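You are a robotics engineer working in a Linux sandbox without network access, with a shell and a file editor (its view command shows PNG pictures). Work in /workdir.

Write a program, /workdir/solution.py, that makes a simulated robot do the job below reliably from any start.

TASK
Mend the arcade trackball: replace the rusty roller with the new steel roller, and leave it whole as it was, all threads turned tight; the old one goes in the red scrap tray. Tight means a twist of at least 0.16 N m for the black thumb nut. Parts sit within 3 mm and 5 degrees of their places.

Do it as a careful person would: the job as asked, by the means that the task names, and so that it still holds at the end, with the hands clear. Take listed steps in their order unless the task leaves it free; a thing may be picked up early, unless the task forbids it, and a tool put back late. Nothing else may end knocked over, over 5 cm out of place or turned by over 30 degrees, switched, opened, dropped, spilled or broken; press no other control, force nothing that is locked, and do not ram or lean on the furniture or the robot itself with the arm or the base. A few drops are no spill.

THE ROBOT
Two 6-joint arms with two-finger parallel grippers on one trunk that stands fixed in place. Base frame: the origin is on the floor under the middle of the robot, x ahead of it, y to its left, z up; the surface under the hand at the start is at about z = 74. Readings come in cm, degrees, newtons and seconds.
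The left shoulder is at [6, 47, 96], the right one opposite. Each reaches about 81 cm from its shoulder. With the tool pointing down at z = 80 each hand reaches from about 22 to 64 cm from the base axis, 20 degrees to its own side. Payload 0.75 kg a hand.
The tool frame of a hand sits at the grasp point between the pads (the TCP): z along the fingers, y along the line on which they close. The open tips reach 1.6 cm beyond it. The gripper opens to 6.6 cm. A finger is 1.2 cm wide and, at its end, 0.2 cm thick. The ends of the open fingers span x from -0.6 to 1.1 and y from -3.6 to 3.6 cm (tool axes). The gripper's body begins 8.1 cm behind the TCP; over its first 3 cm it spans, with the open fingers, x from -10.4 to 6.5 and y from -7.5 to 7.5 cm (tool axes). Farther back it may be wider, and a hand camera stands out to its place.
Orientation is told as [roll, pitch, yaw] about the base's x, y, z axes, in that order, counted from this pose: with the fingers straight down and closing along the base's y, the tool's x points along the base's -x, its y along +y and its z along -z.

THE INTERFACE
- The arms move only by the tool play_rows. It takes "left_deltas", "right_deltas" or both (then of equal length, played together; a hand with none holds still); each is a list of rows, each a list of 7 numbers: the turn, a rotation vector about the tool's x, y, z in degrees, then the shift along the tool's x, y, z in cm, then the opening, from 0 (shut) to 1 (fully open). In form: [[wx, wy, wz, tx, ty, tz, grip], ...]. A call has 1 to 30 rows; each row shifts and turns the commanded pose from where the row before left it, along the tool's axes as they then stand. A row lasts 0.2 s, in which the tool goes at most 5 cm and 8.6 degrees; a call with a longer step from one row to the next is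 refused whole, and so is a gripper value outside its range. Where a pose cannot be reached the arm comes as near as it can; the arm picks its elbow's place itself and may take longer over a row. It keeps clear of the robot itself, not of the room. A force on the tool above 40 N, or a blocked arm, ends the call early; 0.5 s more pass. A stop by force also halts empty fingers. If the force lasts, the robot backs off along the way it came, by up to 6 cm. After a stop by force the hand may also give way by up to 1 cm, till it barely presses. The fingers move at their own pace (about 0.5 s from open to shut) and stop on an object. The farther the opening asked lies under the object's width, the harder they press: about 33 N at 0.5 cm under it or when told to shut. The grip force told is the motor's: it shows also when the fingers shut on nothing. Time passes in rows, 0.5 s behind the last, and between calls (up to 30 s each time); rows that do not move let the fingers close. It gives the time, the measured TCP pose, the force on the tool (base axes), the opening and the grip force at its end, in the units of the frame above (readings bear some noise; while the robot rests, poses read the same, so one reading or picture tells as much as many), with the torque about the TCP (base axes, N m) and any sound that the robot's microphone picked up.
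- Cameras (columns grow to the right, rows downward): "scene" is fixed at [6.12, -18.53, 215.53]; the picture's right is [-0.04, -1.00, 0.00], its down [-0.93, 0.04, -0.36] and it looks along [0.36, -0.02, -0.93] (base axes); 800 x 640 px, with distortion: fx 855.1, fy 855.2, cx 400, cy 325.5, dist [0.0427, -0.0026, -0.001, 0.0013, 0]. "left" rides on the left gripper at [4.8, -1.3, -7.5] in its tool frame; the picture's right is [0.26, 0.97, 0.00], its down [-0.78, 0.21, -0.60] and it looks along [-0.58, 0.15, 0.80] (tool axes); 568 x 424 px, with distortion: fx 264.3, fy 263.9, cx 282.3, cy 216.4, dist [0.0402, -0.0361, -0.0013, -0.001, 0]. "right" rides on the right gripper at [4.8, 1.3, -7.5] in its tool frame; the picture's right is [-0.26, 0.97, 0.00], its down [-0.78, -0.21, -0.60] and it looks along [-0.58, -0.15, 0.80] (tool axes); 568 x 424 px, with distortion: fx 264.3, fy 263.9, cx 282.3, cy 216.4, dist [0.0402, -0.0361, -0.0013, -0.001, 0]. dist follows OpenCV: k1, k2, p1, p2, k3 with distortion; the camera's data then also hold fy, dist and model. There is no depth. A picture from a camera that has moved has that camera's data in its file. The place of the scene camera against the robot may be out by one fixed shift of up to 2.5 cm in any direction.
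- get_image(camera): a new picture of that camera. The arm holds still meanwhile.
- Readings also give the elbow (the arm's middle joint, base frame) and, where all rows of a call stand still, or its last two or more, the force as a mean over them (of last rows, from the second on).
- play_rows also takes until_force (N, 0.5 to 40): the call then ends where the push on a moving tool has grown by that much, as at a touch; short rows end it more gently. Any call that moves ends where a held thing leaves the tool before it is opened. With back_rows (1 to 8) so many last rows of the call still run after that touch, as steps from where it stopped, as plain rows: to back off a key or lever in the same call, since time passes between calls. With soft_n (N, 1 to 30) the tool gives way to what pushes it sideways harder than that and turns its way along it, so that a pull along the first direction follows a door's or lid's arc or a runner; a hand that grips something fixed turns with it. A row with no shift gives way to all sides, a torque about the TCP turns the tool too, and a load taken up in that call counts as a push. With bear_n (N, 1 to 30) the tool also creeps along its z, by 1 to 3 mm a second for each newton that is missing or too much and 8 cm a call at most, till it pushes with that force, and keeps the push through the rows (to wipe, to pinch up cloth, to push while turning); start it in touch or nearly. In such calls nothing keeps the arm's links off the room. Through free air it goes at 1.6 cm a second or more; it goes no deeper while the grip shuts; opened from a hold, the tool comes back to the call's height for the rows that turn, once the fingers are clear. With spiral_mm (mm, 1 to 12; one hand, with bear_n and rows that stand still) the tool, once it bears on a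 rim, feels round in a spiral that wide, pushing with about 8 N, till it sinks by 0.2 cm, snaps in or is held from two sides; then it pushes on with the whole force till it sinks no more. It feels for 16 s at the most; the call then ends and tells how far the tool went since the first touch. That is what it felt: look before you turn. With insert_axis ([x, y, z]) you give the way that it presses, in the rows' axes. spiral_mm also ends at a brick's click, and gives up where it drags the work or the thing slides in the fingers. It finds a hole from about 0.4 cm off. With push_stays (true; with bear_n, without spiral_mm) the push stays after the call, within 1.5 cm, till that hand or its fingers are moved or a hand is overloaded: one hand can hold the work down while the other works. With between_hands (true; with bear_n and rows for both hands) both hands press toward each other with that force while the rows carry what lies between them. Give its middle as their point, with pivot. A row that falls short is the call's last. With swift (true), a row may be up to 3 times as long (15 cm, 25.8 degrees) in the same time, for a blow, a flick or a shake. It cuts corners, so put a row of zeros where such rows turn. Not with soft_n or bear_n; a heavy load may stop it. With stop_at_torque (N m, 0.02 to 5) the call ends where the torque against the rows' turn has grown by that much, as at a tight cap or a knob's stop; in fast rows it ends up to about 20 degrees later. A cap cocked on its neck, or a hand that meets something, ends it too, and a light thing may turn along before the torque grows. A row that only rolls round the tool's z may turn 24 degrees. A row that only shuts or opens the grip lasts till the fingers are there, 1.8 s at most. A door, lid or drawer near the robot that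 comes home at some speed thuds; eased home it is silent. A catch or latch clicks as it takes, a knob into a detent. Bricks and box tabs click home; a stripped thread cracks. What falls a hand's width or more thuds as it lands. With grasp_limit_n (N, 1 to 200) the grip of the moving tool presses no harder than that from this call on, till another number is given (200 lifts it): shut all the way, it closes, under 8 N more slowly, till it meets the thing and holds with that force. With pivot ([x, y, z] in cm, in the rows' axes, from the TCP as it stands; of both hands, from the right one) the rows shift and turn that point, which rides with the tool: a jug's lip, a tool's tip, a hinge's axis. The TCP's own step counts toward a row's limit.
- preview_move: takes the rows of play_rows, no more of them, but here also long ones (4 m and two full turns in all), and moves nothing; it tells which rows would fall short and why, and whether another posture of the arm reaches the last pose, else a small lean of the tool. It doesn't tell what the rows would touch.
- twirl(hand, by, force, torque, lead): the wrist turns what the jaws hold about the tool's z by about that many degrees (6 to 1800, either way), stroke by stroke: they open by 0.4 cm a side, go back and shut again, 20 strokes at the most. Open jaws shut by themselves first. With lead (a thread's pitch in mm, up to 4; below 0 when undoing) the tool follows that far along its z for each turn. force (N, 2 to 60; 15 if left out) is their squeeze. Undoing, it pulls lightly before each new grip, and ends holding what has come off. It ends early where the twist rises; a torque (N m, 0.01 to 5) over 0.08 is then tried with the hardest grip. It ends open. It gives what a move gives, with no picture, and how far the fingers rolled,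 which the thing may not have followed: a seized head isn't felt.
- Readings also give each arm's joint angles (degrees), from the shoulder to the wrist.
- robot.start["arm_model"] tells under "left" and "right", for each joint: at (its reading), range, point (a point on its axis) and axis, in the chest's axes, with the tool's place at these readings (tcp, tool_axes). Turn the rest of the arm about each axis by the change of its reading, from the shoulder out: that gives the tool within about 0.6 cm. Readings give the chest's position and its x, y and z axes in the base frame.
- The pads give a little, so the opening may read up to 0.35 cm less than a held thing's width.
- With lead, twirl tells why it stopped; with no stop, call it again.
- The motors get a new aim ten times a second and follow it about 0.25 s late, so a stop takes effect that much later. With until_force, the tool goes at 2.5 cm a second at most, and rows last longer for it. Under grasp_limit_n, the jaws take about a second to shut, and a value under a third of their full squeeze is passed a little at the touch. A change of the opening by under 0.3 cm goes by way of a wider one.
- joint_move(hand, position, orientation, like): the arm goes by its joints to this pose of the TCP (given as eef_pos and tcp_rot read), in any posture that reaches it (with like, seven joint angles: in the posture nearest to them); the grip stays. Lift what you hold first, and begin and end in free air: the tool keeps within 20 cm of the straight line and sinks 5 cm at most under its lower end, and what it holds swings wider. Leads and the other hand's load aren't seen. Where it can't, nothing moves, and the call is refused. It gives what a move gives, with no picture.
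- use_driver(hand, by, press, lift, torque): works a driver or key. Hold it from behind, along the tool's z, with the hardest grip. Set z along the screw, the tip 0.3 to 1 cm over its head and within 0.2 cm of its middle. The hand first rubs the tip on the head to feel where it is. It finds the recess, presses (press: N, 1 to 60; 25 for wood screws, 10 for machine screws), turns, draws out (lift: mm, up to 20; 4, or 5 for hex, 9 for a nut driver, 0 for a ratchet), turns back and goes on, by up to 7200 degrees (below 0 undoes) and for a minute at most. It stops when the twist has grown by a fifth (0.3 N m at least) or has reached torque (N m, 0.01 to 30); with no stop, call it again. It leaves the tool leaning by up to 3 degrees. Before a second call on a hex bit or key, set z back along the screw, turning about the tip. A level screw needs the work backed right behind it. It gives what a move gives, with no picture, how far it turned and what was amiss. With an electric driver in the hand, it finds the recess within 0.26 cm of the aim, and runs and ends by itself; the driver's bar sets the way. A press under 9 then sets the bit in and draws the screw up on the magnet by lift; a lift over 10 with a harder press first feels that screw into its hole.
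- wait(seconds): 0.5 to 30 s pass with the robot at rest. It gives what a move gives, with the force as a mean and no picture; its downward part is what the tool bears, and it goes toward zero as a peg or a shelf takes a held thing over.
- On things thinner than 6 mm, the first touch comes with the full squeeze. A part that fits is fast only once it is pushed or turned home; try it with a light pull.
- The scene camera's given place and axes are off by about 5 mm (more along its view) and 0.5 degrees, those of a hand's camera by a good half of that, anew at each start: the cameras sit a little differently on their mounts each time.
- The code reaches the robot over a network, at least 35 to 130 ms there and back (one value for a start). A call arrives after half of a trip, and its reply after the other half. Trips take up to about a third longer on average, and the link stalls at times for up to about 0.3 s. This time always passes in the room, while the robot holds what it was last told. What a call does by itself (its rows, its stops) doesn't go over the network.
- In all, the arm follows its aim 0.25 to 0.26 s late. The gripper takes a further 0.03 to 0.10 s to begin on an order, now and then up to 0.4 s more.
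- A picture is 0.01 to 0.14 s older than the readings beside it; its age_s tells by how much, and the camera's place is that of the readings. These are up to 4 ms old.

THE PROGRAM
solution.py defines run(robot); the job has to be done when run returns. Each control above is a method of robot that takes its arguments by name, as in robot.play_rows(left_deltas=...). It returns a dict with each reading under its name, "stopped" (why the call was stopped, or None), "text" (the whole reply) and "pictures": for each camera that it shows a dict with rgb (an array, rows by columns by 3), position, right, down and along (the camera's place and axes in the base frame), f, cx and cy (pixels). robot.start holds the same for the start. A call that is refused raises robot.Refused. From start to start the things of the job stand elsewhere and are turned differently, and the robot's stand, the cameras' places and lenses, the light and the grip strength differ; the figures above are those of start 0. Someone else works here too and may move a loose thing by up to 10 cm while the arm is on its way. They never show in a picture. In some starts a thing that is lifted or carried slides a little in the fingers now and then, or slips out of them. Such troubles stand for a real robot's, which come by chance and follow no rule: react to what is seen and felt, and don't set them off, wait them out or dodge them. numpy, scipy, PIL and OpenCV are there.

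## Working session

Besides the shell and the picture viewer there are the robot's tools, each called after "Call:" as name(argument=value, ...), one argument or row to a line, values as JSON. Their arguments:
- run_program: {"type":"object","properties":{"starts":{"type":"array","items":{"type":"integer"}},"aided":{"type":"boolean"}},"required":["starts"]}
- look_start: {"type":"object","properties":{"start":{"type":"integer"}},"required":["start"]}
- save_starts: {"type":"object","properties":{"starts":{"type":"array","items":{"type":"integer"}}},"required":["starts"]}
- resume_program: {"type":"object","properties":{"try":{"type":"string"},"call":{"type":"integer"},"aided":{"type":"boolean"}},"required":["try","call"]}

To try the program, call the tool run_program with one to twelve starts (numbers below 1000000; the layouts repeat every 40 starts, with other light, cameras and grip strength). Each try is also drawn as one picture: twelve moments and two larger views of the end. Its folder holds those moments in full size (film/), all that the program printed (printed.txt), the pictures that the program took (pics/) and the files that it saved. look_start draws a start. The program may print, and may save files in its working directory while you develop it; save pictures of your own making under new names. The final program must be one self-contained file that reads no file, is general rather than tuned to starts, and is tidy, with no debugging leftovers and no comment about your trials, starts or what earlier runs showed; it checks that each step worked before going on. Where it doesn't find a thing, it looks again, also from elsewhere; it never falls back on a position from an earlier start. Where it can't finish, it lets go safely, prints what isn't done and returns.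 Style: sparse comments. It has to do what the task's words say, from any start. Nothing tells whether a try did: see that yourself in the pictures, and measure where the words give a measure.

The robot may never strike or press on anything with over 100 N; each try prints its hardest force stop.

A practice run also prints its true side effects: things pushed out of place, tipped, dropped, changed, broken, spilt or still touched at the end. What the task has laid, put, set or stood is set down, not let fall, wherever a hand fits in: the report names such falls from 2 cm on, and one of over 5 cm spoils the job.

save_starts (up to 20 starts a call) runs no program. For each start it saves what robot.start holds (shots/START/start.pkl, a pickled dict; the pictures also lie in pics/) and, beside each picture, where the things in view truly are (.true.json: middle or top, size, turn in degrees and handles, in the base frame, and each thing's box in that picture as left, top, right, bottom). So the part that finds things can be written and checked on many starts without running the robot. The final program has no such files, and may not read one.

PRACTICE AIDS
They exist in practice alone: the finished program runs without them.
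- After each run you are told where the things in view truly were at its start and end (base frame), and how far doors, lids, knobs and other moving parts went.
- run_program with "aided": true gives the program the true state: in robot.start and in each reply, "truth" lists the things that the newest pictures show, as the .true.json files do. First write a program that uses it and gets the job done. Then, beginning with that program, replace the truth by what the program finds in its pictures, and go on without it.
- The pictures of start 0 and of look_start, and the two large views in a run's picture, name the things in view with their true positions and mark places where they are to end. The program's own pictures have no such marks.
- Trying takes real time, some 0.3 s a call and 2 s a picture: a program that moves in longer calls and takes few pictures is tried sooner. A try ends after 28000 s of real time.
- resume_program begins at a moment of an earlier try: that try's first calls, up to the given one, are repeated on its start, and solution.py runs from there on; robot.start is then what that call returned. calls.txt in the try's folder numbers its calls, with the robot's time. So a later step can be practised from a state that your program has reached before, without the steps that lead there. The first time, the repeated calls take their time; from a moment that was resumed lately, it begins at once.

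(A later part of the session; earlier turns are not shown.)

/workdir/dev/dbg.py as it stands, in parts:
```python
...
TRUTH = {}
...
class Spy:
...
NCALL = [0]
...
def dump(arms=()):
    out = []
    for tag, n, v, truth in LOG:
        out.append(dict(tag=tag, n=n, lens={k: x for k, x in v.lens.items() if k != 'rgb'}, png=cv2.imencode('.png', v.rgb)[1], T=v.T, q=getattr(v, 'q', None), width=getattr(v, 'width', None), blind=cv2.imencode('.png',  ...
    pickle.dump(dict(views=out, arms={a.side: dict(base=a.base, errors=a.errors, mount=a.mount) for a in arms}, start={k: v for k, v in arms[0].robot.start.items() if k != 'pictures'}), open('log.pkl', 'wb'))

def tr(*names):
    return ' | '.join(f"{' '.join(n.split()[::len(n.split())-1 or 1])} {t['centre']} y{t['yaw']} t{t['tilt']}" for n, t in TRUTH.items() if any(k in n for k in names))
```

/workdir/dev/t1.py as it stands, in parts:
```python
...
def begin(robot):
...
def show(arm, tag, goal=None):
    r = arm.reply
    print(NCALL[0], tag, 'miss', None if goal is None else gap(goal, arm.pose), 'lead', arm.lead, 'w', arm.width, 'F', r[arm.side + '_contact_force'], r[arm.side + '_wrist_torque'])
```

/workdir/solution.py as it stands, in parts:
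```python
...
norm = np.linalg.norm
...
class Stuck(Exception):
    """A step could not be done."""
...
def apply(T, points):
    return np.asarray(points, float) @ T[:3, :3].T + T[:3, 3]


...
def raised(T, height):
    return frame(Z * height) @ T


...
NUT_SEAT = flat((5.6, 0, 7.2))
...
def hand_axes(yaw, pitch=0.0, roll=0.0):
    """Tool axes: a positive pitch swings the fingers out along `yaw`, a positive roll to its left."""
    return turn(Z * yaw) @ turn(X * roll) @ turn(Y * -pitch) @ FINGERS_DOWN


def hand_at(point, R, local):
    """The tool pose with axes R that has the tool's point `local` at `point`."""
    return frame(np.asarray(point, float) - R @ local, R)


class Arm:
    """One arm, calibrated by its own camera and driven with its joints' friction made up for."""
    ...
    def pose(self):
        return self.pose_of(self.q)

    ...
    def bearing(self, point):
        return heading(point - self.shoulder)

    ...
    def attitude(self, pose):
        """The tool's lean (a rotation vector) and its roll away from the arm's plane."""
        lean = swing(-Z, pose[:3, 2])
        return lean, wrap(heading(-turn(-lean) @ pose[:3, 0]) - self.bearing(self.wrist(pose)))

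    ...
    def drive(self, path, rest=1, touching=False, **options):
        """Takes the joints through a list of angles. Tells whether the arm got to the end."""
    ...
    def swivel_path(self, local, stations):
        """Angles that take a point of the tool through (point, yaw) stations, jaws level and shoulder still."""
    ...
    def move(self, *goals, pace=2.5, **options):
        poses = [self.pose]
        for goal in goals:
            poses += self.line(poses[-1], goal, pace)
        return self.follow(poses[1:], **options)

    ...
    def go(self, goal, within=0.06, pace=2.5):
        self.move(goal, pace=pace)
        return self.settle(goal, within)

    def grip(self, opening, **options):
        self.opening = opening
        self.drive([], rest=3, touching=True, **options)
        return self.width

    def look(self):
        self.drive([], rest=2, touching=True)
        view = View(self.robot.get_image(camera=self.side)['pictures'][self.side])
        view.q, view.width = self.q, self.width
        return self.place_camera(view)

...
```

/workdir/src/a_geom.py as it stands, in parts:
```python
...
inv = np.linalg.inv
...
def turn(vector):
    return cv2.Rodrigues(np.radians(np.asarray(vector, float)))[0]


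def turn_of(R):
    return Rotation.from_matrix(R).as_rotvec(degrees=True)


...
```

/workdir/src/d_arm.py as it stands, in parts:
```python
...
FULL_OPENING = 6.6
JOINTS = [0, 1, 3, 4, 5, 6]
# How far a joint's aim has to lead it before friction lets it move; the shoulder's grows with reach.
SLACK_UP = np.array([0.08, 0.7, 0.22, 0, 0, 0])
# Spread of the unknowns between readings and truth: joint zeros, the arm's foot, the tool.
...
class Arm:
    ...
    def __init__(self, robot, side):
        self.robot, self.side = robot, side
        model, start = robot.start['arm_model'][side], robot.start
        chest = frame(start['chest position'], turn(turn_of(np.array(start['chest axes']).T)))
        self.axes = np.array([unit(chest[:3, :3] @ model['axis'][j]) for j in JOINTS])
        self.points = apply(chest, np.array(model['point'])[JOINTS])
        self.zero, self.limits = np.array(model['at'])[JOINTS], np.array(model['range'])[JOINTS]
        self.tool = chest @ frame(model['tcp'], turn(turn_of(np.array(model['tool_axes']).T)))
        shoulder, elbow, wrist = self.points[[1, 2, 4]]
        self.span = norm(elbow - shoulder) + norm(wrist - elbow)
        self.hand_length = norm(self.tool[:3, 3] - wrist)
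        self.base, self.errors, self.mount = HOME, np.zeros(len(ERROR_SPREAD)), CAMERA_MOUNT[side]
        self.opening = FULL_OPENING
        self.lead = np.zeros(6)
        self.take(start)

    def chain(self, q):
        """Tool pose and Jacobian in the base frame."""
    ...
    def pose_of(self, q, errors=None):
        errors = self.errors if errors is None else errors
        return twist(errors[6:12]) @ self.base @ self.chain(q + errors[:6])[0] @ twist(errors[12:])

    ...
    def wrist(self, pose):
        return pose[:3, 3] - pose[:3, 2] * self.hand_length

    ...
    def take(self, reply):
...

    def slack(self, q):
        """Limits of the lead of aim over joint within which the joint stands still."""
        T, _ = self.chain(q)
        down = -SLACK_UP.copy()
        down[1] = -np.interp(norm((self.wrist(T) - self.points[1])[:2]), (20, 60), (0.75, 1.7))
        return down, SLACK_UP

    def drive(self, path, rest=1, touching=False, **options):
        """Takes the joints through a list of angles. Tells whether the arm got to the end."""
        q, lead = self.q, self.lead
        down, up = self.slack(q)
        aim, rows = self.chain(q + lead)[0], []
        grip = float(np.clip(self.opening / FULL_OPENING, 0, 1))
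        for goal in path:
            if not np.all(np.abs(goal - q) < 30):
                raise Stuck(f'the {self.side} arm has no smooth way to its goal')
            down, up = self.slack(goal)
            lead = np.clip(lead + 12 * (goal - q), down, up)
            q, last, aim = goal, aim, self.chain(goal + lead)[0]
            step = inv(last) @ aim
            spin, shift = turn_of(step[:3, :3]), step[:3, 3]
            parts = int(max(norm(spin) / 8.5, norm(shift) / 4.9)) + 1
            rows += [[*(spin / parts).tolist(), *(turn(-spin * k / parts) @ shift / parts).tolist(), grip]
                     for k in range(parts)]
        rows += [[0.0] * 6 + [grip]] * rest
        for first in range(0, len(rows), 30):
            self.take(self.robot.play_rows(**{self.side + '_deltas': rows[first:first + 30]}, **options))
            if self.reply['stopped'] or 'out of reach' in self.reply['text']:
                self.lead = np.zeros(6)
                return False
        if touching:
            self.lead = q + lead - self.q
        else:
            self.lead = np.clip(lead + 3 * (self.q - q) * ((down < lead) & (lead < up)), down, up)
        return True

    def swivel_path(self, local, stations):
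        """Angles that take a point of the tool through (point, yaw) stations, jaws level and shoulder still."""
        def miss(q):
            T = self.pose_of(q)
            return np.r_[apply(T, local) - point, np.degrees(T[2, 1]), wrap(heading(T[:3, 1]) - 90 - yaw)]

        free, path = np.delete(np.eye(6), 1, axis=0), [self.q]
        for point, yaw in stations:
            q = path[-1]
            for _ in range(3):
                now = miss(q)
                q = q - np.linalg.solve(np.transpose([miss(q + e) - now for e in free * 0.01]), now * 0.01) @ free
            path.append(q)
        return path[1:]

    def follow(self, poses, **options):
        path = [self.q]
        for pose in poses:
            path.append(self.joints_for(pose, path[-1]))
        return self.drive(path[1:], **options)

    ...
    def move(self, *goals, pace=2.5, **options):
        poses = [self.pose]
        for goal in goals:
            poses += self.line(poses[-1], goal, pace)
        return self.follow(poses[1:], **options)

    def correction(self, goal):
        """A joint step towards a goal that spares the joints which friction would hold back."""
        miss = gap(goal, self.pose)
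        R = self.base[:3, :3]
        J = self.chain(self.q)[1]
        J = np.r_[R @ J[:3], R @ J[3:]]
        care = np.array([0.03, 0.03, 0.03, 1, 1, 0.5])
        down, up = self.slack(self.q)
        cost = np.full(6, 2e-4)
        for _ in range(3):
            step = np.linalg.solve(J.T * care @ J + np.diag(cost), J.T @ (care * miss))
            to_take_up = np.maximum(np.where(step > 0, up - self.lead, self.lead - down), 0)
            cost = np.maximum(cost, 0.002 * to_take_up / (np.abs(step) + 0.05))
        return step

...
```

Call:
run_program(
  starts=[1],
  aided=true,
)

```text
start 1: the program ran to its end; ended at 449 s after 254 calls; force stops 0; side effects: none; picture: runs/015_start1/film.png
truly, at the start (base frame, cm): new steel roller middle [49.8, -24.1, 75.7], turned -57.0 degrees; large yellow ball middle [46.0, -4.0, 79.6], turned -90.0 degrees; cream trackball cover middle [46.8, -4.0, 80.7], turned -90.0 degrees; black thumb nut middle [51.6, -4.0, 82.0], turned -90.0 degrees; red scrap tray top [47.5, 27.0, 75.2], turned -90.0 degrees; arcade trackball housing middle [46.9, -4.0, 78.3], turned -90.0 degrees; blue work board middle [53.5, -4.0, 75.4], turned -90.0 degrees; red scrap tray middle [47.5, 27.0, 76.0], turned -90.0 degrees
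truly, at the end (base frame, cm): new steel roller middle [49.8, -24.1, 75.7], turned -57.0 degrees; steel roller middle [48.0, -1.4, 77.1], turned 1.0 degrees; large yellow ball middle [46.2, -3.9, 79.6], turned -89.0 degrees; cream trackball cover middle [47.0, -3.9, 80.7], turned -89.0 degrees; black thumb nut middle [49.6, -4.3, 82.0], turned -14.0 degrees; red scrap tray top [47.5, 27.0, 75.2], turned -90.0 degrees; arcade trackball housing middle [47.1, -3.9, 78.3], turned -89.0 degrees; blue work board middle [53.5, -4.0, 75.4], turned -90.0 degrees; keypad leaflet middle [83.9, 1.0, 87.3], turned -90.0 degrees; red scrap tray middle [47.5, 27.0, 76.0], turned -90.0 degrees; red trackball ball middle [45.7, 52.6, 76.4], turned -32.0 degrees; small white dish middle [45.7, 52.6, 75.0], turned -32.0 degrees
0.14] q2 64.15 lean 14.4 2.52 [0.4, -0.9, 1.0] tz 0.03 black nut [51.7, -4.0, 82.5] y169.0 t0 | arcade housing [46.9, -4.0, 78.3] y-90.0 t0
200 back [-0.09 -0.1  -0.22] q2 64.79 lean 14.5 3.6 [-2.8, -2.1, 0.9] tz -0.02 
202 turned [-0.14  0.03  0.45] q2 65.15 lean 13.9 2.42 [5.1, 5.5, 4.9] tz 0.05 black nut [51.7, -4.0, 82.5] y-142.0 t0 | arcade housing [46.9, -4.0, 78.3] y-90.0 t0
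205 back [0.05 0.08 0.25] q2 64.65 lean 13.8 3.64 [-0.1, 0.4, 0.1] tz -0.04 
207 turned [-0.16  0.03  0.34] q2 66.00 lean 13.6 2.48 [0.5, -0.3, 1.4] tz 0.03 black nut [51.7, -4.0, 82.5] y-79.0 t0 | arcade housing [46.9, -4.0, 78.3] y-90.0 t0
210 back [-0.   -0.12 -0.13] q2 67.81 lean 13.4 3.57 [1.3, 1.0, 0.9] tz -0.05 
212 turned [-0.47 -0.1   0.03] q2 66.23 lean 14.3 2.48 [11.1, 9.7, 10.4] tz 0.09 black nut [51.7, -4.0, 82.5] y-11.0 t0 | arcade housing [47.0, -4.0, 78.3] y-90.0 t0
217 back [-0.13 -0.15  0.19] q2 67.12 lean 13.6 3.57 [3.6, 4.1, 4.1] tz -0.07 
219 turned [-0.3   0.17 -0.2 ] q2 67.64 lean 13.3 2.42 [8.1, 5.6, 6.4] tz -0.02 black nut [51.7, -4.0, 82.5] y39.0 t0 | arcade housing [47.0, -4.0, 78.3] y-90.0 t0
222 back [-0.   -0.03 -0.26] q2 66.06 lean 13.5 3.64 [-6.9, -6.1, -0.2] tz -0.03 
224 turned [-0.32  0.07  0.64] q2 69.92 lean 12.8 2.42 [9.1, 6.7, 2.8] tz 0.04 black nut [51.8, -3.9, 82.5] y102.0 t0 | arcade housing [47.1, -3.9, 78.3] y-89.0 t0
227 back [0.58 0.51 2.29] q2 72.44 lean 10.6 3.57 [-2.2, -1.6, 8.4] tz -0.09 
229 turned [-0.27  0.06  0.7 ] q2 70.42 lean 12.8 2.42 [-1.1, 0.0, 5.5] tz 0.08 black nut [51.8, -3.9, 82.6] y178.0 t1 | arcade housing [47.1, -3.9, 78.3] y-89.0 t0
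232 back [ 0.02 -0.05  0.76] q2 70.77 lean 12.6 3.64 [1.9, 1.9, 4.9] tz -0.01 
234 turned [0.15 0.15 0.72] q2 70.41 lean 11.8 2.42 [-3.4, -1.8, 2.0] tz 0.01 black nut [51.4, -4.1, 82.6] y-111.0 t1 | arcade housing [47.1, -3.9, 78.3] y-89.0 t0
239 back [-0.14 -0.17 -0.34] q2 70.07 lean 13.4 3.6 [-2.0, -2.1, 1.4] tz 0.02 
241 turned [-0.28 -0.25 -2.07] q2 68.80 lean 14.1 2.42 [-2.0, -1.7, 0.8] tz -0.00 black nut [51.0, -5.2, 82.8] y-71.0 t30 | arcade housing [47.1, -3.9, 78.3] y-89.0 t0
244 back [0.04 0.07 0.72] q2 69.49 lean 12.6 3.64 [4.4, 4.2, -0.2] tz -0.02 
246 turned [ 0.14 -0.1   0.03] q2 68.94 lean 12.8 2.48 [4.0, 2.6, 1.6] tz 0.02 black nut [50.9, -5.0, 82.1] y-12.0 t9 | arcade housing [47.1, -3.9, 78.3] y-89.0 t0
249 back [ 0.15 -0.37 -1.27] q2 68.70 lean 13.3 3.57 [-2.3, -2.9, 0.4] tz 0.01 
black nut [49.6, -4.3, 82.0] y-14.0 t0 | arcade housing [47.1, -3.9, 78.3] y-89.0 t0
```

```bash
cd /workdir && sed -n '7,$p' runs/015_start1/printed.txt | sed 's/black nut//; s/| arcade housing//' | cut -c1-170 | awk 'NR<4 || NR%2==1' | head -40
```

```text
lean 17 30.6
35 at miss [ 0.1  -0.04 -0.17  0.01  0.03  0.08] lead [ 0.08 -1.65 -0.22  0.    0.    0.  ] w 3.6 F [0.6, -0.4, -2.6] [0.04, -0.07, 0.04]
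38 at miss [-0.11  0.06 -0.19  0.01 -0.04  0.02] lead [-0.08  0.7  -0.22  0.    0.    0.  ] w 3.6 F [-3.8, -2.3, 0.9] [-0.07, 0.04, -0.04]
43 turned [-0.02 -0.14  0.12] q2 56.44 lean 20.4 2.38 [5.4, 5.0, 8.3] tz -0.04  [51.6, -4.0, 82.0] y-34.0 t0  [46.9, -4.0, 78.3] y-90.0 t0
48 turned [0.01 0.04 0.07] q2 56.43 lean 20.1 2.42 [1.2, 2.2, 4.3] tz 0.00  [51.6, -4.0, 82.0] y30.0 t0  [46.9, -4.0, 78.3] y-90.0 t0
53 turned [-0.09 -0.4   0.14] q2 56.08 lean 21.4 2.45 [6.2, 7.3, 6.7] tz 0.04  [51.6, -4.0, 82.0] y73.0 t0  [46.9, -4.0, 78.3] y-90.0 t0
58 turned [-0.02 -0.14  0.17] q2 56.82 lean 20.2 2.48 [9.7, 8.4, 5.3] tz 0.03  [51.6, -4.0, 82.1] y137.0 t0  [46.9, -4.0, 78.3] y-90.0 t0
65 turned [ 0.   -0.09  0.1 ] q2 56.32 lean 20.4 2.55 [6.8, 5.1, 7.1] tz 0.03  [51.6, -4.0, 82.1] y-164.0 t0  [46.9, -4.0, 78.3] y-90.0 t0
70 turned [-0.03 -0.07  0.16] q2 56.14 lean 20.6 2.45 [2.5, 2.1, 9.6] tz -0.03  [51.6, -4.0, 82.1] y-108.0 t0  [46.9, -4.0, 78.3] y-90.0 t0
75 turned [ 0.02 -0.09  0.21] q2 56.25 lean 20.2 2.48 [5.4, 6.4, 4.8] tz 0.12  [51.6, -4.0, 82.1] y-44.0 t0  [46.9, -4.0, 78.3] y-90.0 t0
80 turned [-0.01 -0.09  0.23] q2 56.61 lean 20.4 2.52 [4.4, 3.2, 8.2] tz -0.00  [51.6, -4.0, 82.1] y11.0 t0  [46.9, -4.0, 78.3] y-90.0 t0
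87 turned [-0.   -0.    0.16] q2 57.01 lean 19.2 2.45 [1.3, 1.7, 2.5] tz -0.02  [51.6, -4.0, 82.1] y72.0 t0  [46.9, -4.0, 78.3] y-90.0 t0
92 turned [-0.07 -0.17  0.3 ] q2 57.52 lean 19.5 2.52 [4.2, 2.6, 8.9] tz 0.07  [51.6, -4.0, 82.2] y134.0 t0  [46.9, -4.0, 78.3] y-90.0 t0
97 turned [-0.09 -0.17  0.27] q2 57.79 lean 19.0 2.45 [5.0, 5.2, 9.1] tz 0.01  [51.6, -4.0, 82.2] y-179.0 t0  [46.9, -4.0, 78.3] y-90.0 t0
102 turned [-0.04 -0.12  0.14] q2 58.18 lean 18.5 2.52 [1.6, 2.5, 0.2] tz -0.05  [51.6, -4.0, 82.2] y-117.0 t0  [46.9, -4.0, 78.3] y-90.0 t0
109 turned [-0.04 -0.05  0.3 ] q2 58.98 lean 17.9 2.52 [-1.8, -0.1, 4.0] tz -0.02  [51.6, -4.0, 82.2] y-58.0 t0  [46.9, -4.0, 78.3] y-90.0 t0
114 turned [0.03 0.12 0.36] q2 59.30 lean 17.2 2.42 [-0.1, -1.7, 2.6] tz 0.02  [51.6, -4.0, 82.2] y0.0 t0  [46.9, -4.0, 78.3] y-90.0 t0
119 turned [-0.04 -0.06  0.17] q2 59.63 lean 17.3 2.48 [4.9, 4.8, 3.7] tz -0.00  [51.6, -4.0, 82.2] y64.0 t0  [46.9, -4.0, 78.3] y-90.0 t0
124 turned [-0.03 -0.12  0.26] q2 60.60 lean 16.6 2.52 [7.0, 6.6, 6.8] tz 0.03  [51.6, -4.0, 82.3] y123.0 t0  [46.9, -4.0, 78.3] y-90.0 t0
131 turned [-0.08 -0.19 -0.06] q2 60.06 lean 16.8 2.45 [3.2, 2.7, 5.7] tz 0.05  [51.6, -4.0, 82.3] y180.0 t0  [46.9, -4.0, 78.3] y-90.0 t0
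136 turned [-0.06 -0.04 -0.08] q2 60.95 lean 16.2 2.52 [3.1, 2.6, 1.4] tz 0.00  [51.7, -4.0, 82.3] y-119.0 t0  [46.9, -4.0, 78.3] y-90.0 t0
141 turned [-0.08 -0.14  0.18] q2 60.49 lean 16.7 2.45 [3.7, 4.7, 3.2] tz -0.02  [51.7, -4.0, 82.3] y-71.0 t0  [46.9, -4.0, 78.3] y-90.0 t0
146 turned [-0.04  0.05  0.22] q2 60.64 lean 16.2 2.52 [-2.6, -0.5, -1.1] tz 0.04  [51.7, -4.0, 82.3] y-9.0 t0  [46.9, -4.0, 78.3] y-90.0 t0
153 turned [-0.08 -0.1   0.21] q2 61.02 lean 16.3 2.52 [3.2, 3.9, 4.8] tz 0.04  [51.7, -4.0, 82.3] y50.0 t0  [46.9, -4.0, 78.3] y-90.0 t0
158 turned [-0.06  0.04  0.04] q2 60.69 lean 16.1 2.45 [5.0, 4.1, 6.8] tz -0.00  [51.7, -4.0, 82.3] y108.0 t0  [46.9, -4.0, 78.3] y-90.0 t0
163 turned [-0.04  0.12  0.49] q2 61.44 lean 15.7 2.48 [6.4, 4.5, 7.4] tz 0.04  [51.7, -4.0, 82.4] y172.0 t0  [46.9, -4.0, 78.3] y-90.0 t0
168 turned [-0.08  0.01  0.19] q2 61.82 lean 15.5 2.55 [6.6, 6.1, 8.6] tz 0.02  [51.7, -4.0, 82.4] y-130.0 t0  [46.9, -4.0, 78.3] y-90.0 t0
175 turned [-0.09 -0.02  0.18] q2 62.62 lean 15.0 2.45 [4.5, 4.1, 3.5] tz 0.06  [51.7, -4.0, 82.4] y-71.0 t0  [46.9, -4.0, 78.3] y-90.0 t0
180 turned [-0.14 -0.17 -0.13] q2 62.52 lean 15.5 2.48 [4.5, 4.9, 3.6] tz 0.05  [51.7, -4.0, 82.4] y-8.0 t0  [46.9, -4.0, 78.3] y-90.0 t0
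185 turned [-0.1  -0.    0.28] q2 62.45 lean 15.2 2.52 [5.5, 4.5, 5.5] tz 0.04  [51.7, -4.0, 82.4] y50.0 t0  [46.9, -4.0, 78.3] y-90.0 t0
190 turned [-0.05  0.09  0.29] q2 62.46 lean 14.6 2.42 [0.3, 0.8, 3.1] tz 0.04  [51.7, -4.0, 82.4] y107.0 t0  [46.9, -4.0, 78.3] y-90.0 t0
197 turned [-0.12  0.01  0.14] q2 64.15 lean 14.4 2.52 [0.4, -0.9, 1.0] tz 0.03  [51.7, -4.0, 82.5] y169.0 t0  [46.9, -4.0, 78.3] y-90.0 t0
202 turned [-0.14  0.03  0.45] q2 65.15 lean 13.9 2.42 [5.1, 5.5, 4.9] tz 0.05  [51.7, -4.0, 82.5] y-142.0 t0  [46.9, -4.0, 78.3] y-90.0 t0
207 turned [-0.16  0.03  0.34] q2 66.00 lean 13.6 2.48 [0.5, -0.3, 1.4] tz 0.03  [51.7, -4.0, 82.5] y-79.0 t0  [46.9, -4.0, 78.3] y-90.0 t0
212 turned [-0.47 -0.1   0.03] q2 66.23 lean 14.3 2.48 [11.1, 9.7, 10.4] tz 0.09  [51.7, -4.0, 82.5] y-11.0 t0  [47.0, -4.0, 78.3] y-90.0 t0
219 turned [-0.3   0.17 -0.2 ] q2 67.64 lean 13.3 2.42 [8.1, 5.6, 6.4] tz -0.02  [51.7, -4.0, 82.5] y39.0 t0  [47.0, -4.0, 78.3] y-90.0 t0
224 turned [-0.32  0.07  0.64] q2 69.92 lean 12.8 2.42 [9.1, 6.7, 2.8] tz 0.04  [51.8, -3.9, 82.5] y102.0 t0  [47.1, -3.9, 78.3] y-89.0 t0
229 turned [-0.27  0.06  0.7 ] q2 70.42 lean 12.8 2.42 [-1.1, 0.0, 5.5] tz 0.08  [51.8, -3.9, 82.6] y178.0 t1  [47.1, -3.9, 78.3] y-89.0 t0
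234 turned [0.15 0.15 0.72] q2 70.41 lean 11.8 2.42 [-3.4, -1.8, 2.0] tz 0.01  [51.4, -4.1, 82.6] y-111.0 t1  [47.1, -3.9, 78.3] y-89.0 t0
241 turned [-0.28 -0.25 -2.07] q2 68.80 lean 14.1 2.42 [-2.0, -1.7, 0.8] tz -0.00  [51.0, -5.2, 82.8] y-71.0 t30  [47.1, -3.9, 78.3] y-89.0 t0
```

```bash
cd /workdir
cat > dev/mk.py <<'E'
import sys, glob, pickle, base64
main = sys.argv[1]
s = ''.join(open(f).read() for f in sorted(glob.glob('src/[a-z]_*.py'))) + open('dev/dbg.py').read() + open('dev/t1.py').read()
if len(sys.argv) > 2:
    L = pickle.load(open(glob.glob(f'runs/{sys.argv[2]}*/log.pkl')[0], 'rb'))
    st = dict(arms=L['arms'], model=L['start']['arm_model'], extra=L.get('extra'))
    s += f"\nimport base64\nSTATE = pickle.loads(base64.b64decode({base64.b64encode(pickle.dumps(st))!r}))\n"
    s += '''
def resume(robot):
    robot.start.setdefault('arm_model', STATE['model'])
    arms = Arm(robot, 'right'), Arm(robot, 'left')
    for a in arms:
        for k, v in STATE['arms'][a.side].items(): setattr(a, k, v)
        a.opening = 0 if robot.start[a.side + '_grasp_force'] > 3 else a.width
    return arms
'''
open('solution.py', 'w').write(s + open(f'dev/{main}.py').read())
E
cat > dev/m7.py <<'E'
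NUT_GRIP = np.array([0.3, 0, 1.35])
def run(robot):
    robot = Spy(robot)
    A, left = resume(robot)
    try:
        P = NUT_SEAT[:3, 3] + [.05, 0, .5]; b = A.bearing(P); lean, amp = 17, 30
        at = lambda dz=0: hand_at(P + Z * dz, hand_axes(b, lean), NUT_GRIP)
        def sh(tag):
            r = A.reply
            print(NCALL[0], tag, P - apply(A.pose, NUT_GRIP), 'q2 %.2f lean %.1f' % (A.q[1], norm(A.attitude(A.pose)[0])), A.width, r['right_contact_force'], 'tz %.2f' % (A.pose[:3, 2] @ r['right_wrist_torque']), tr('nut', 'housing'))
        def sw(st, **k):
            if not A.drive(A.swivel_path(NUT_GRIP, st), **k): raise Stuck('stop')
        A.grip(3.6)
        A.move(raised(A.pose, 2), at(2)); A.go(at(1.5)); A.look(); A.go(at(.3), pace=.4)
        sw([(P, b + a) for a in np.linspace(0, -amp, 5)[1:]])
        for i in range(10):
            sw([(P, b - amp)])
            A.grip(0, grasp_limit_n=20)
            sw([(P, b - amp + 2 * amp * s) for s in np.linspace(0, 1, 10)[1:]], touching=True); sh('turned'); A.look()
            sw([(P + Z * d, b + amp) for d in (.3, .6, .9)], touching=True); sh('lifted'); A.look()
            if TRUTH['black thumb nut']['centre'][2] > 82.8 and TRUTH['arcade trackball housing']['tilt'] < 1: break
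            sw([(P + Z * d, b + amp) for d in (.6, .3, 0)], touching=True)
            A.grip(3.6)
            sw([(P, b + a) for a in np.linspace(amp, -amp, 10)[1:]])
        A.move(raised(A.pose, 2)); A.look(); sh('up')
    finally:
        dump((A, left))
E
python3 dev/mk.py m7 015
```

```text
(no output)
```

Call:
resume_program(
  try="015_start1",
  call=190,
  aided=true,
)

```text
start 1: the program ran to its end; ended at 445 s after 88 calls; force stops 0; side effects: tb nut is still touched; picture: runs/016_start1/film.png
truly, at the start (base frame, cm): new steel roller middle [49.8, -24.1, 75.7], turned -57.0 degrees; large yellow ball middle [46.0, -4.0, 79.6], turned -90.0 degrees; cream trackball cover middle [46.8, -4.0, 80.7], turned -90.0 degrees; black thumb nut middle [51.6, -4.0, 82.0], turned -90.0 degrees; red scrap tray top [47.5, 27.0, 75.2], turned -90.0 degrees; arcade trackball housing middle [46.9, -4.0, 78.3], turned -90.0 degrees; blue work board middle [53.5, -4.0, 75.4], turned -90.0 degrees; red scrap tray middle [47.5, 27.0, 76.0], turned -90.0 degrees
truly, at the end (base frame, cm): new steel roller middle [49.8, -24.1, 75.7], turned -57.0 degrees; large yellow ball middle [46.2, -4.1, 79.6], turned -91.0 degrees; cream trackball cover middle [47.1, -4.1, 80.7], turned -91.0 degrees; black thumb nut middle [51.8, -3.8, 84.8], turned 179.0 degrees; red scrap tray top [47.5, 27.0, 75.2], turned -90.0 degrees; arcade trackball housing middle [47.1, -4.1, 78.3], turned -91.0 degrees; blue work board middle [53.5, -4.0, 75.4], turned -90.0 degrees; keypad leaflet middle [83.9, 1.0, 87.3], turned -90.0 degrees; red scrap tray middle [47.5, 27.0, 76.0], turned -90.0 degrees; red trackball ball middle [45.7, 52.6, 76.4],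 turned -32.0 degrees; small white dish middle [45.7, 52.6, 75.0], turned -32.0 degrees
14 turned [0.02 0.07 0.28] q2 56.04 lean 20.2 2.48 [1.3, 0.8, 11.1] tz 0.04 black nut [51.7, -4.0, 82.5] y169.0 t0 | arcade housing [46.9, -4.0, 78.3] y-90.0 t0
17 lifted [0.08 0.14 0.16] q2 56.82 lean 19.0 2.48 [-2.5, -2.1, -5.8] tz 0.07 black nut [51.6, -4.1, 82.6] y170.0 t1 | arcade housing [46.9, -4.0, 78.4] y-90.0 t1
25 turned [-0.1  -0.13 -0.17] q2 56.83 lean 19.5 2.48 [-0.1, 0.1, 2.9] tz -0.02 black nut [51.7, -4.0, 82.5] y-130.0 t0 | arcade housing [47.0, -4.0, 78.3] y-90.0 t0
28 lifted [-0.08  0.07 -0.26] q2 57.29 lean 18.7 2.48 [-5.4, -4.2, -5.1] tz -0.00 black nut [51.7, -4.2, 82.5] y-130.0 t0 | arcade housing [47.0, -4.1, 78.4] y-91.0 t0
36 turned [-0.15  0.03 -0.21] q2 57.33 lean 18.8 2.42 [3.5, 1.8, 3.9] tz 0.01 black nut [51.8, -4.2, 82.5] y-72.0 t0 | arcade housing [47.0, -4.1, 78.3] y-91.0 t0
39 lifted [-0.12  0.14 -0.23] q2 57.71 lean 18.3 2.42 [-5.6, -4.7, -5.3] tz -0.02 black nut [51.7, -4.3, 82.5] y-72.0 t0 | arcade housing [47.0, -4.2, 78.4] y-91.0 t0
47 turned [-0.18  0.   -0.09] q2 57.42 lean 19.0 2.42 [6.7, 5.9, 7.5] tz 0.05 black nut [51.8, -4.2, 82.5] y-4.0 t0 | arcade housing [47.0, -4.1, 78.3] y-91.0 t0
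50 lifted [-0.16  0.09 -0.12] q2 57.50 lean 18.7 2.42 [0.7, 0.9, -2.8] tz -0.00 black nut [51.8, -4.3, 82.5] y-4.0 t0 | arcade housing [47.0, -4.2, 78.3] y-91.0 t0
58 turned [-0.11  0.27  0.38] q2 58.11 lean 18.1 2.48 [1.7, 1.2, 2.7] tz -0.02 black nut [51.8, -4.2, 82.5] y60.0 t0 | arcade housing [47.1, -4.2, 78.3] y-91.0 t0
61 lifted [ 0.15  0.24 -0.06] q2 58.56 lean 17.1 2.48 [-9.1, -7.4, -8.5] tz 0.00 black nut [51.5, -4.2, 82.9] y61.0 t2 | arcade housing [46.9, -4.2, 78.6] y-91.0 t2
69 turned [-0.19  0.11 -0.23] q2 57.35 lean 18.6 2.48 [6.2, 3.5, 9.2] tz -0.03 black nut [51.8, -4.2, 82.5] y117.0 t0 | arcade housing [47.1, -4.1, 78.3] y-91.0 t0
72 lifted [-0.13  0.13 -0.24] q2 57.44 lean 18.5 2.48 [-2.2, -3.5, -0.3] tz 0.02 black nut [51.8, -4.2, 82.5] y117.0 t0 | arcade housing [47.1, -4.1, 78.3] y-91.0 t0
80 turned [-0.11  0.33  0.17] q2 57.52 lean 18.2 2.42 [0.8, -0.2, 3.1] tz 0.00 black nut [51.8, -4.2, 82.6] y179.0 t1 | arcade housing [47.1, -4.1, 78.3] y-91.0 t0
83 lifted [-0.07  0.02 -0.75] q2 57.95 lean 18.1 2.42 [-3.2, -3.4, 0.1] tz 0.02 black nut [51.8, -3.9, 83.5] y179.0 t1 | arcade housing [47.1, -4.1, 78.3] y-91.0 t0
88 up [-0.06 -0.06 -2.13] q2 58.60 lean 17.5 2.42 [-5.1, -3.9, -1.0] tz 0.02 black nut [51.8, -3.8, 84.8] y179.0 t0 | arcade housing [47.1, -4.1, 78.3] y-91.0 t0
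```

```bash
cd /workdir && tail -3 runs/016_start1/calls.txt; cat > dev/m8.py <<'E'
OFF = np.array([0, 0, 0.])
def run(robot):
    robot = Spy(robot)
    A, left = resume(robot)
    O = np.array([46, -4, 74.8])
    try:
        A.look()
        G = apply(inv(A.pose), TRUTH['black thumb nut']['centre'] - O); print('grip', G)
        hs = TRUTH['arcade trackball housing']
        P = np.r_[(hs['centre'] - O)[:2], 7.8] + turn(Z * (hs['yaw'] + 90)) @ [4.72, 0, 0] + OFF
        b = A.bearing(P); amp = 30
        def sh(tag):
            r = A.reply
            print(NCALL[0], tag, P - apply(A.pose, G), 'q2 %.2f lean %.1f' % (A.q[1], norm(A.attitude(A.pose)[0])), A.width, r['right_contact_force'], 'tz %.2f' % (A.pose[:3, 2] @ r['right_wrist_torque']), tr('nut', 'housing'))
        def sw(st, **k):
            if not A.drive(A.swivel_path(G, st), **k): raise Stuck('stop')
        for d in (1.5, 1, .6, .4, .4, .3): sw([(P + Z * d, b + amp)])
        sh('above')
        sw([(P + Z * d, b + amp) for d in (.1, -.1, -.3, -.5)], touching=True); sh('down'); A.look()
        for i in range(9):
            sw([(P - Z * .4, b + amp - 2 * amp * s) for s in np.linspace(0, 1, 10)[1:]], touching=True); sh('turned')
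            sw([(P + Z * d, b - amp) for d in (0, .3, .6)], touching=True); sh('  lifted')
            sw([(P + Z * d, b - amp) for d in (.3, 0, -.1)], touching=True)
            A.grip(3.6); sh('  open')
            sw([(P, b + a) for a in np.linspace(-amp, amp, 10)[1:]])
            sw([(P, b + amp)])
            A.grip(0, grasp_limit_n=20)
    finally:
        dump((A, left))
E
python3 dev/mk.py m8 015
```

```text
276 443.7 s play_rows
277 444.7 s play_rows
278 444.7 s get_image
```

Call:
resume_program(
  try="016_start1",
  call=278,
  aided=true,
)

```text
start 1: the program ran to its end; ended at 569 s after 74 calls; force stops 0; side effects: tb nut is still touched; picture: runs/017_start1/film.png
truly, at the start (base frame, cm): new steel roller middle [49.8, -24.1, 75.7], turned -57.0 degrees; large yellow ball middle [46.0, -4.0, 79.6], turned -90.0 degrees; cream trackball cover middle [46.8, -4.0, 80.7], turned -90.0 degrees; black thumb nut middle [51.6, -4.0, 82.0], turned -90.0 degrees; red scrap tray top [47.5, 27.0, 75.2], turned -90.0 degrees; arcade trackball housing middle [46.9, -4.0, 78.3], turned -90.0 degrees; blue work board middle [53.5, -4.0, 75.4], turned -90.0 degrees; red scrap tray middle [47.5, 27.0, 76.0], turned -90.0 degrees
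truly, at the end (base frame, cm): new steel roller middle [49.8, -24.1, 75.7], turned -57.0 degrees; large yellow ball middle [46.4, -4.3, 79.6], turned -92.0 degrees; cream trackball cover middle [47.2, -4.4, 80.7], turned -93.0 degrees; black thumb nut middle [52.0, -4.6, 82.4], turned -4.0 degrees; red scrap tray top [47.5, 27.0, 75.2], turned -90.0 degrees; arcade trackball housing middle [47.2, -4.4, 78.4], turned -93.0 degrees; blue work board middle [53.5, -4.0, 75.4], turned -90.0 degrees; keypad leaflet middle [83.9, 1.0, 87.3], turned -90.0 degrees; red scrap tray middle [47.5, 27.0, 76.0], turned -90.0 degrees; red trackball ball middle [45.7, 52.6, 76.4], turned -32.0 degrees; small white dish middle [45.7, 52.6, 75.0], turned -32.0 degrees
.1, -4.1, 78.3] y-91.0 t0
40 turned [ 0.02  0.02 -0.29] q2 55.86 lean 19.6 2.48 [-1.4, -2.3, -7.1] tz -0.01 black nut [51.7, -4.2, 82.7] y-120.0 t1 | arcade housing [47.1, -4.1, 78.5] y-91.0 t1
41   lifted [-0.03  0.02 -0.25] q2 55.86 lean 20.1 2.48 [2.2, 1.2, -7.8] tz -0.01 black nut [51.8, -4.2, 82.7] y-120.0 t1 | arcade housing [47.1, -4.1, 78.5] y-91.0 t1
43   open [-0.16  0.09 -0.07] q2 55.66 lean 20.6 3.6 [2.7, 2.3, 0.6] tz -0.03 black nut [51.9, -4.2, 82.5] y-120.0 t0 | arcade housing [47.2, -4.2, 78.3] y-91.0 t0
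47 turned [-0.12  0.21 -0.12] q2 54.98 lean 20.7 2.48 [4.5, 3.9, -0.4] tz 0.04 black nut [51.9, -4.4, 82.5] y-178.0 t0 | arcade housing [47.2, -4.2, 78.4] y-92.0 t0
48   lifted [-0.05  0.36 -0.19] q2 55.01 lean 20.5 2.48 [-0.3, -0.6, -3.2] tz 0.00 black nut [51.8, -4.5, 82.6] y-178.0 t1 | arcade housing [47.1, -4.3, 78.4] y-92.0 t1
50   open [-0.15  0.38 -0.05] q2 54.77 lean 21.0 3.57 [3.0, 3.2, 0.9] tz 0.01 black nut [51.9, -4.5, 82.4] y-178.0 t0 | arcade housing [47.2, -4.3, 78.3] y-92.0 t0
54 turned [-0.36  0.15 -0.56] q2 53.72 lean 22.5 2.42 [-0.9, -3.2, -0.1] tz -0.03 black nut [51.9, -4.3, 82.6] y120.0 t1 | arcade housing [47.2, -4.2, 78.4] y-91.0 t1
55   lifted [-0.36  0.16 -0.52] q2 53.67 lean 22.8 2.42 [6.3, 6.9, -0.8] tz 0.06 black nut [51.9, -4.3, 82.6] y120.0 t1 | arcade housing [47.2, -4.2, 78.4] y-91.0 t1
57   open [-0.46  0.16 -0.4 ] q2 53.55 lean 23.5 3.6 [1.9, 2.5, 0.4] tz 0.01 black nut [52.0, -4.3, 82.4] y120.0 t0 | arcade housing [47.2, -4.2, 78.3] y-91.0 t0
61 turned [-0.04  0.12 -0.42] q2 52.64 lean 23.6 2.48 [4.5, 2.9, -6.2] tz -0.04 black nut [51.8, -4.3, 82.7] y57.0 t1 | arcade housing [47.2, -4.2, 78.5] y-91.0 t1
62   lifted [-0.03  0.29 -0.38] q2 52.62 lean 23.7 2.48 [1.4, -0.3, -7.7] tz 0.01 black nut [51.8, -4.4, 82.6] y56.0 t1 | arcade housing [47.2, -4.3, 78.5] y-92.0 t1
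64   open [-0.19  0.33 -0.17] q2 52.31 lean 24.5 3.57 [3.1, 3.1, 0.2] tz 0.03 black nut [52.0, -4.5, 82.4] y55.0 t0 | arcade housing [47.2, -4.3, 78.3] y-92.0 t0
68 turned [-0.31  0.39 -0.41] q2 51.19 lean 25.7 2.52 [3.7, 2.1, 0.1] tz 0.03 black nut [51.9, -4.6, 82.5] y-4.0 t1 | arcade housing [47.2, -4.4, 78.4] y-93.0 t1
69   lifted [-0.27  0.4  -0.46] q2 51.09 lean 26.0 2.52 [4.4, 1.7, -6.9] tz -0.01 black nut [51.9, -4.6, 82.6] y-4.0 t1 | arcade housing [47.2, -4.4, 78.4] y-93.0 t1
71   open [-0.4   0.44 -0.31] q2 50.80 lean 26.9 3.6 [1.8, 2.7, 0.5] tz 0.00 black nut [52.0, -4.6, 82.4] y-4.0 t0 | arcade housing [47.2, -4.4, 78.3] y-93.0 t0
```

```bash
cd /workdir && sed 's/black nut//; s/| arcade housing//' runs/017_start1/printed.txt | head -16
```

```text
grip [ 0.13 -0.02  1.34]
8 above [ 0.04  0.04 -0.25] q2 58.00 lean 17.5 2.42 [-2.7, -2.6, 0.5] tz 0.02  [51.8, -4.2, 82.9] y180.0 t2  [47.1, -4.1, 78.3] y-91.0 t0
9 down [-0.01  0.07  0.09] q2 57.68 lean 17.9 2.42 [-1.3, -2.0, 10.8] tz -0.00  [51.8, -4.2, 82.5] y180.0 t0  [47.1, -4.1, 78.3] y-91.0 t0
12 turned [-0.01  0.07  0.12] q2 56.94 lean 18.6 2.42 [-1.0, -1.8, 5.4] tz -0.02  [51.8, -4.2, 82.5] y121.0 t0  [47.1, -4.1, 78.3] y-91.0 t0
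13   lifted [-0.01  0.09  0.14] q2 56.77 lean 19.0 2.42 [5.6, 5.6, 10.0] tz -0.01  [51.8, -4.2, 82.5] y121.0 t0  [47.1, -4.1, 78.3] y-91.0 t0
15   open [0.08 0.15 0.64] q2 56.43 lean 19.1 3.6 [1.6, 2.4, 11.7] tz -0.07  [51.8, -4.2, 82.5] y122.0 t0  [47.1, -4.1, 78.3] y-91.0 t0
19 turned [0.11 0.09 0.66] q2 57.19 lean 18.6 2.45 [-3.6, -2.5, 5.6] tz -0.08  [51.8, -4.2, 82.5] y61.0 t0  [47.1, -4.1, 78.3] y-91.0 t0
20   lifted [0.12 0.08 0.65] q2 58.20 lean 17.9 2.45 [-6.2, -5.1, -4.9] tz 0.01  [51.8, -4.2, 82.5] y60.0 t0  [47.1, -4.1, 78.3] y-91.0 t0
22   open [0.14 0.17 0.67] q2 58.45 lean 17.4 3.57 [3.7, 3.4, 0.3] tz -0.01  [51.9, -4.2, 82.5] y60.0 t0  [47.1, -4.1, 78.3] y-91.0 t0
26 turned [-0.1   0.07 -0.18] q2 57.62 lean 18.2 2.48 [-5.3, -5.9, 0.4] tz -0.01  [51.9, -4.2, 82.5] y1.0 t0  [47.1, -4.2, 78.3] y-91.0 t0
27   lifted [-0.07  0.09 -0.14] q2 57.37 lean 18.5 2.48 [7.6, 9.6, -1.3] tz 0.03  [51.9, -4.2, 82.5] y1.0 t0  [47.1, -4.2, 78.3] y-91.0 t0
29   open [-0.1   0.08 -0.1 ] q2 56.76 lean 19.1 3.57 [2.7, 3.1, 0.0] tz 0.01  [51.9, -4.2, 82.5] y1.0 t0  [47.1, -4.2, 78.3] y-91.0 t0
33 turned [ 0.03  0.05 -0.27] q2 56.35 lean 19.0 2.42 [-2.6, -2.7, 0.9] tz -0.01  [51.7, -4.2, 82.7] y-59.0 t1  [47.1, -4.1, 78.5] y-91.0 t1
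34   lifted [ 0.    0.07 -0.18] q2 56.35 lean 19.3 2.42 [4.6, 4.2, -2.0] tz 0.06  [51.8, -4.2, 82.6] y-59.0 t1  [47.1, -4.1, 78.4] y-91.0 t1
36   open [-0.02  0.01 -0.22] q2 56.24 lean 19.6 3.6 [5.5, 5.5, -0.4] tz 0.06  [51.9, -4.2, 82.5] y-59.0 t0  [47.1, -4.1, 78.3] y-91.0 t0
40 turned [ 0.02  0.02 -0.29] q2 55.86 lean 19.6 2.48 [-1.4, -2.3, -7.1] tz -0.01  [51.7, -4.2, 82.7] y-120.0 t1  [47.1, -4.1, 78.5] y-91.0 t1
```

```bash
cd /workdir && python3 - <<'E'
s=open('src/d_arm.py').read()
old=s[s.index("    def slack(self"):s.index("    def swivel_path(self")]
new='''    def slack(self, q):
        """Half the range over which each joint's aim can move while friction holds the joint."""
        slack = SLACK.copy()
        slack[1] *= np.interp(norm((self.wrist(self.chain(q)[0]) - self.points[1])[:2]), (20, 60), (0.6, 1))
        return slack

    def drive(self, path, rest=1, touching=False, **options):
        """Takes the joints through a list of angles. Tells whether the arm got to the end."""
        aimed, rows = self.chain(self.aim)[0], []
        grip = float(np.clip(self.opening / FULL_OPENING, 0, 1))
        if not np.all(np.abs(np.diff([self.goal, *path], axis=0)) < 30):
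            raise Stuck(f'the {self.side} arm has no smooth way to its goal')
        for goal in path:
            slack = self.slack(goal)
            play = np.clip(self.play + 12 * (goal - self.goal), -slack, slack)
            self.aim, self.goal, self.play = self.aim + goal - self.goal + play - self.play, goal, play
            step = inv(aimed) @ self.chain(self.aim)[0]
            aimed, spin, shift = aimed @ step, turn_of(step[:3, :3]), step[:3, 3]
            parts = int(max(norm(spin) / 8.5, norm(shift) / 4.9)) + 1
            rows += [[*(spin / parts).tolist(), *(turn(-spin * k / parts) @ shift / parts).tolist(), grip]
                     for k in range(parts)]
        rows += [[0.0] * 6 + [grip]] * rest
        for first in range(0, len(rows), 30):
            self.take(self.robot.play_rows(**{self.side + '_deltas': rows[first:first + 30]}, **options))
            if self.reply['stopped'] or 'out of reach' in self.reply['text']:
                self.aim, self.goal, self.play = self.q, self.q, np.zeros(6)
                return False
        if not touching:
            slack = self.slack(self.goal)
            self.play = np.clip(self.play + 3 * (self.q - self.goal) * (np.abs(self.play) < slack), -slack, slack)
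            self.goal = self.q
        return True

'''
s=s.replace(old,new)
s=s.replace("""# How far a joint's aim has to lead it before friction lets it move; the shoulder's grows with reach.
SLACK_UP = np.array([0.08, 0.7, 0.22, 0, 0, 0])""","SLACK = np.array([0.08, 1.2, 0.22, 0, 0, 0])")
s=s.replace("""        self.lead = np.zeros(6)
        self.take(start)
""","""        self.take(start)
        self.aim, self.goal, self.play = self.q, self.q, np.zeros(6)
""")
s=s.replace("axis=0), [self.q]\n","axis=0), [self.goal]\n").replace("path = [self.q]\n","path = [self.goal]\n").replace("poses = [self.pose]\n","poses = [self.pose_of(self.goal)]\n")
s=s.replace("""        down, up = self.slack(self.q)
        cost""","""        slack = self.slack(self.q)
        cost""").replace("np.maximum(np.where(step > 0, up - self.lead, self.lead - down), 0)","np.maximum(slack - np.sign(step) * self.play, 0)")
open('src/d_arm.py','w').write(s)
s=open('dev/t1.py').read().replace("'lead', arm.lead","'lead', arm.aim - arm.q")
open('dev/t1.py','w').write(s)
E
grep -n lead src/*.py
cat > dev/m8.py <<'E'
G = np.array([0.3, 0, 1.25])
def run(robot):
    global G
    robot = Spy(robot)
    A, left = begin(robot)
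    O = np.array([46, -24, 74.8])
    try:
        P = NUT_SEAT[:3, 3].copy(); b = A.bearing(P)
        at = lambda a, dz=0, tilt=0: hand_at(P + Z * dz, turn(X * tilt) @ hand_axes(b + a), G)
        def sh(tag):
            r = A.reply
            print(NCALL[0], tag, P - apply(A.pose, G), 'q2 %.2f' % A.q[1], A.width, r['right_contact_force'], 'tz %.2f' % (A.pose[:3, 2] @ r['right_wrist_torque']), tr('nut', 'housing'))
        def sw(st, **k):
            if not A.drive(A.swivel_path(G, st), **k): raise Stuck('stop')
        def arc(p, a0, a1, **k): sw([(p, b + a) for a in np.linspace(a0, a1, int(abs(a1 - a0) / 8) + 2)[1:]], **k)
        A.opening = 3.6
        A.move(raised(A.pose, 13 - A.pose[2, 3]), at(-110, 5)); A.go(at(-110, 1.5)); A.go(at(-110, .1), pace=.4)
        for i in range(10):
            A.grip(0, grasp_limit_n=200 if i < 1 else 15)
            P[2] += .06
            arc(P, -110, 110, touching=True); sh('turned')
            if i == 9: break
            A.grip(3.6); arc(P, 110, -110); sw([(P, b - 110)])
        a = 110
        for off, a0, tilt in ((0, 0, 0), (0, -60, 0), (.1, 60, 0), (.2, 60, 0), (.3, 60, 0), (-.2, 60, 0), (0, 60, 5), (0, 60, 10)):
            A.move(at(a, 1.5)); A.go(at(a0, 1.)); A.look(); sh('free')
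            G = apply(inv(A.pose), TRUTH['black thumb nut']['centre'] - O); print('TRIAL', off, a0, tilt, 'grip', G)
            hs = TRUTH['arcade trackball housing']
            P = np.r_[(hs['centre'] - O)[:2], 7.8] + turn(Z * (hs['yaw'] + 90)) @ [4.72, 0, 0] + Y * off
            A.go(at(a0, .3, tilt), .04); sh(' above')
            A.move(at(a0, -.4, tilt), touching=True, pace=.2); sh(' down')
            a = a0 - 60
            A.move(at(a, -.4, tilt), touching=True); sh(' turned')
            A.move(at(a, .5, tilt), touching=True, pace=.2); sh(' pulled')
            A.move(at(a, 0, tilt), touching=True, pace=.2)
            a = a0 + 60
            A.move(at(a, 0.1, tilt), touching=True)
    finally:
        dump((A, left))
E
python3 dev/mk.py m8
```

```text
(no output)
```

Call:
run_program(
  starts=[10],
  aided=true,
)

```text
start 10: the program crashed; ended at 75 s after 40 calls; force stops 0; side effects: tb cover is still touched; picture: runs/018_start10/film.png
truly, at the start (base frame, cm): new steel roller middle [60.3, -19.2, 75.7], turned -131.0 degrees; large yellow ball middle [46.0, -24.0, 79.6], turned -90.0 degrees; cream trackball cover middle [46.8, -24.0, 80.7], turned -90.0 degrees; black thumb nut middle [51.6, -24.0, 82.0], turned -90.0 degrees; red scrap tray top [47.5, 7.0, 75.2], turned -90.0 degrees; red scrap tray middle [47.5, 7.0, 76.0], turned -90.0 degrees; red trackball ball middle [44.5, 26.2, 76.4], turned 17.0 degrees; arcade trackball housing middle [46.9, -24.0, 78.3], turned -90.0 degrees; small white dish middle [44.5, 26.2, 75.0], turned 17.0 degrees; blue work board middle [53.5, -24.0, 75.4], turned -90.0 degrees
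truly, at the end (base frame, cm): new steel roller middle [60.3, -19.2, 75.7], turned -131.0 degrees; large yellow ball middle [46.0, -24.0, 79.6], turned -90.0 degrees; cream trackball cover middle [46.8, -23.9, 80.7], turned -90.0 degrees; black thumb nut middle [51.6, -24.0, 82.1], turned 128.0 degrees; red scrap tray top [47.5, 7.0, 75.2], turned -90.0 degrees; blue work board middle [53.5, -24.0, 75.4], turned -90.0 degrees; arcade trackball housing middle [46.9, -24.0, 78.3], turned -90.0 degrees; keypad leaflet middle [83.9, -19.0, 87.3], turned -90.0 degrees; red trackball ball middle [44.5, 26.2, 76.4], turned 17.0 degrees; red scrap tray middle [47.5, 7.0, 76.0], turned -90.0 degrees; small white dish middle [44.5, 26.2, 75.0], turned 17.0 degrees; blue test lead middle [51.0, 58.7, 74.2]
scene 0.98535603 0.8037974683544303 [ -0.46   0.06  -0.13  45.24 -26.94  74.6 ]
marks 3 [-0.11  0.05  0.14 -1.08  1.08 -0.21  0.   -0.    0.14 -0.7  -2.33  0.04  0.    0.   -0.    0.   -0.    0.  ]
marks 6 [-0.11  0.04  0.14 -0.96  0.84 -0.39  0.   -0.    0.21 -0.79 -2.51  0.06 -0.01  0.   -0.    0.    0.   -0.  ]
marks 9 [-0.15  0.03  0.15 -0.53  0.96 -1.15  0.   -0.    0.13 -0.67 -2.76  0.25 -0.02 -0.02 -0.01 -0.01  0.01 -0.  ]
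0.8694714131607335 [-0.28  0.15  0.28  0.21  1.78 -2.29 -0.01  0.01 -0.31 -0.12 -2.77  0.32 -0.05 -0.13 -0.02 -0.04  0.   -0.01]
0.879021879021879 [-0.25  0.1  -0.19  0.32  2.29 -2.11 -0.07  0.   -0.12 -0.12 -2.88  0.01  0.   -0.19 -0.01 -0.05  0.02 -0.04] [ 0.05  0.02 -0.01 -0.01  0.21  0.01]
38 turned [-0.1   0.08  0.04] q2 38.09 2.38 [0.4, 0.5, 8.1] tz 0.11 black nut [51.6, -24.0, 82.1] y136.0 t0 | arcade housing [46.9, -24.0, 78.3] y-90.0 t0
  ! 40 ['right hand out of reach, approached as far as the arm can: row 24 (row 24: joint 6 at its end (1 is at the shoulder); short by 0.2 cm and 4.0 degrees)']
Traceback (most recent call last):
  File "solution.py", line 724, in run
    A.grip(3.6); arc(P, 110, -110); sw([(P, b - 110)])
                 ~~~^^^^^^^^^^^^^^
  File "solution.py", line 716, in arc
    def arc(p, a0, a1, **k): sw([(p, b + a) for a in np.linspace(a0, a1, int(abs(a1 - a0) / 8) + 2)[1:]], **k)
                             ~~^^^^^^^^^^^^^^^^^^^^^^^^^^^^^^^^^^^^^^^^^^^^^^^^^^^^^^^^^^^^^^^^^^^^^^^^^^^^^^^
  File "solution.py", line 715, in sw
    if not A.drive(A.swivel_path(G, st), **k): raise Stuck('stop')
                                               ^^^^^^^^^^^^^^^^^^^
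<run_path>.Stuck: stop
```

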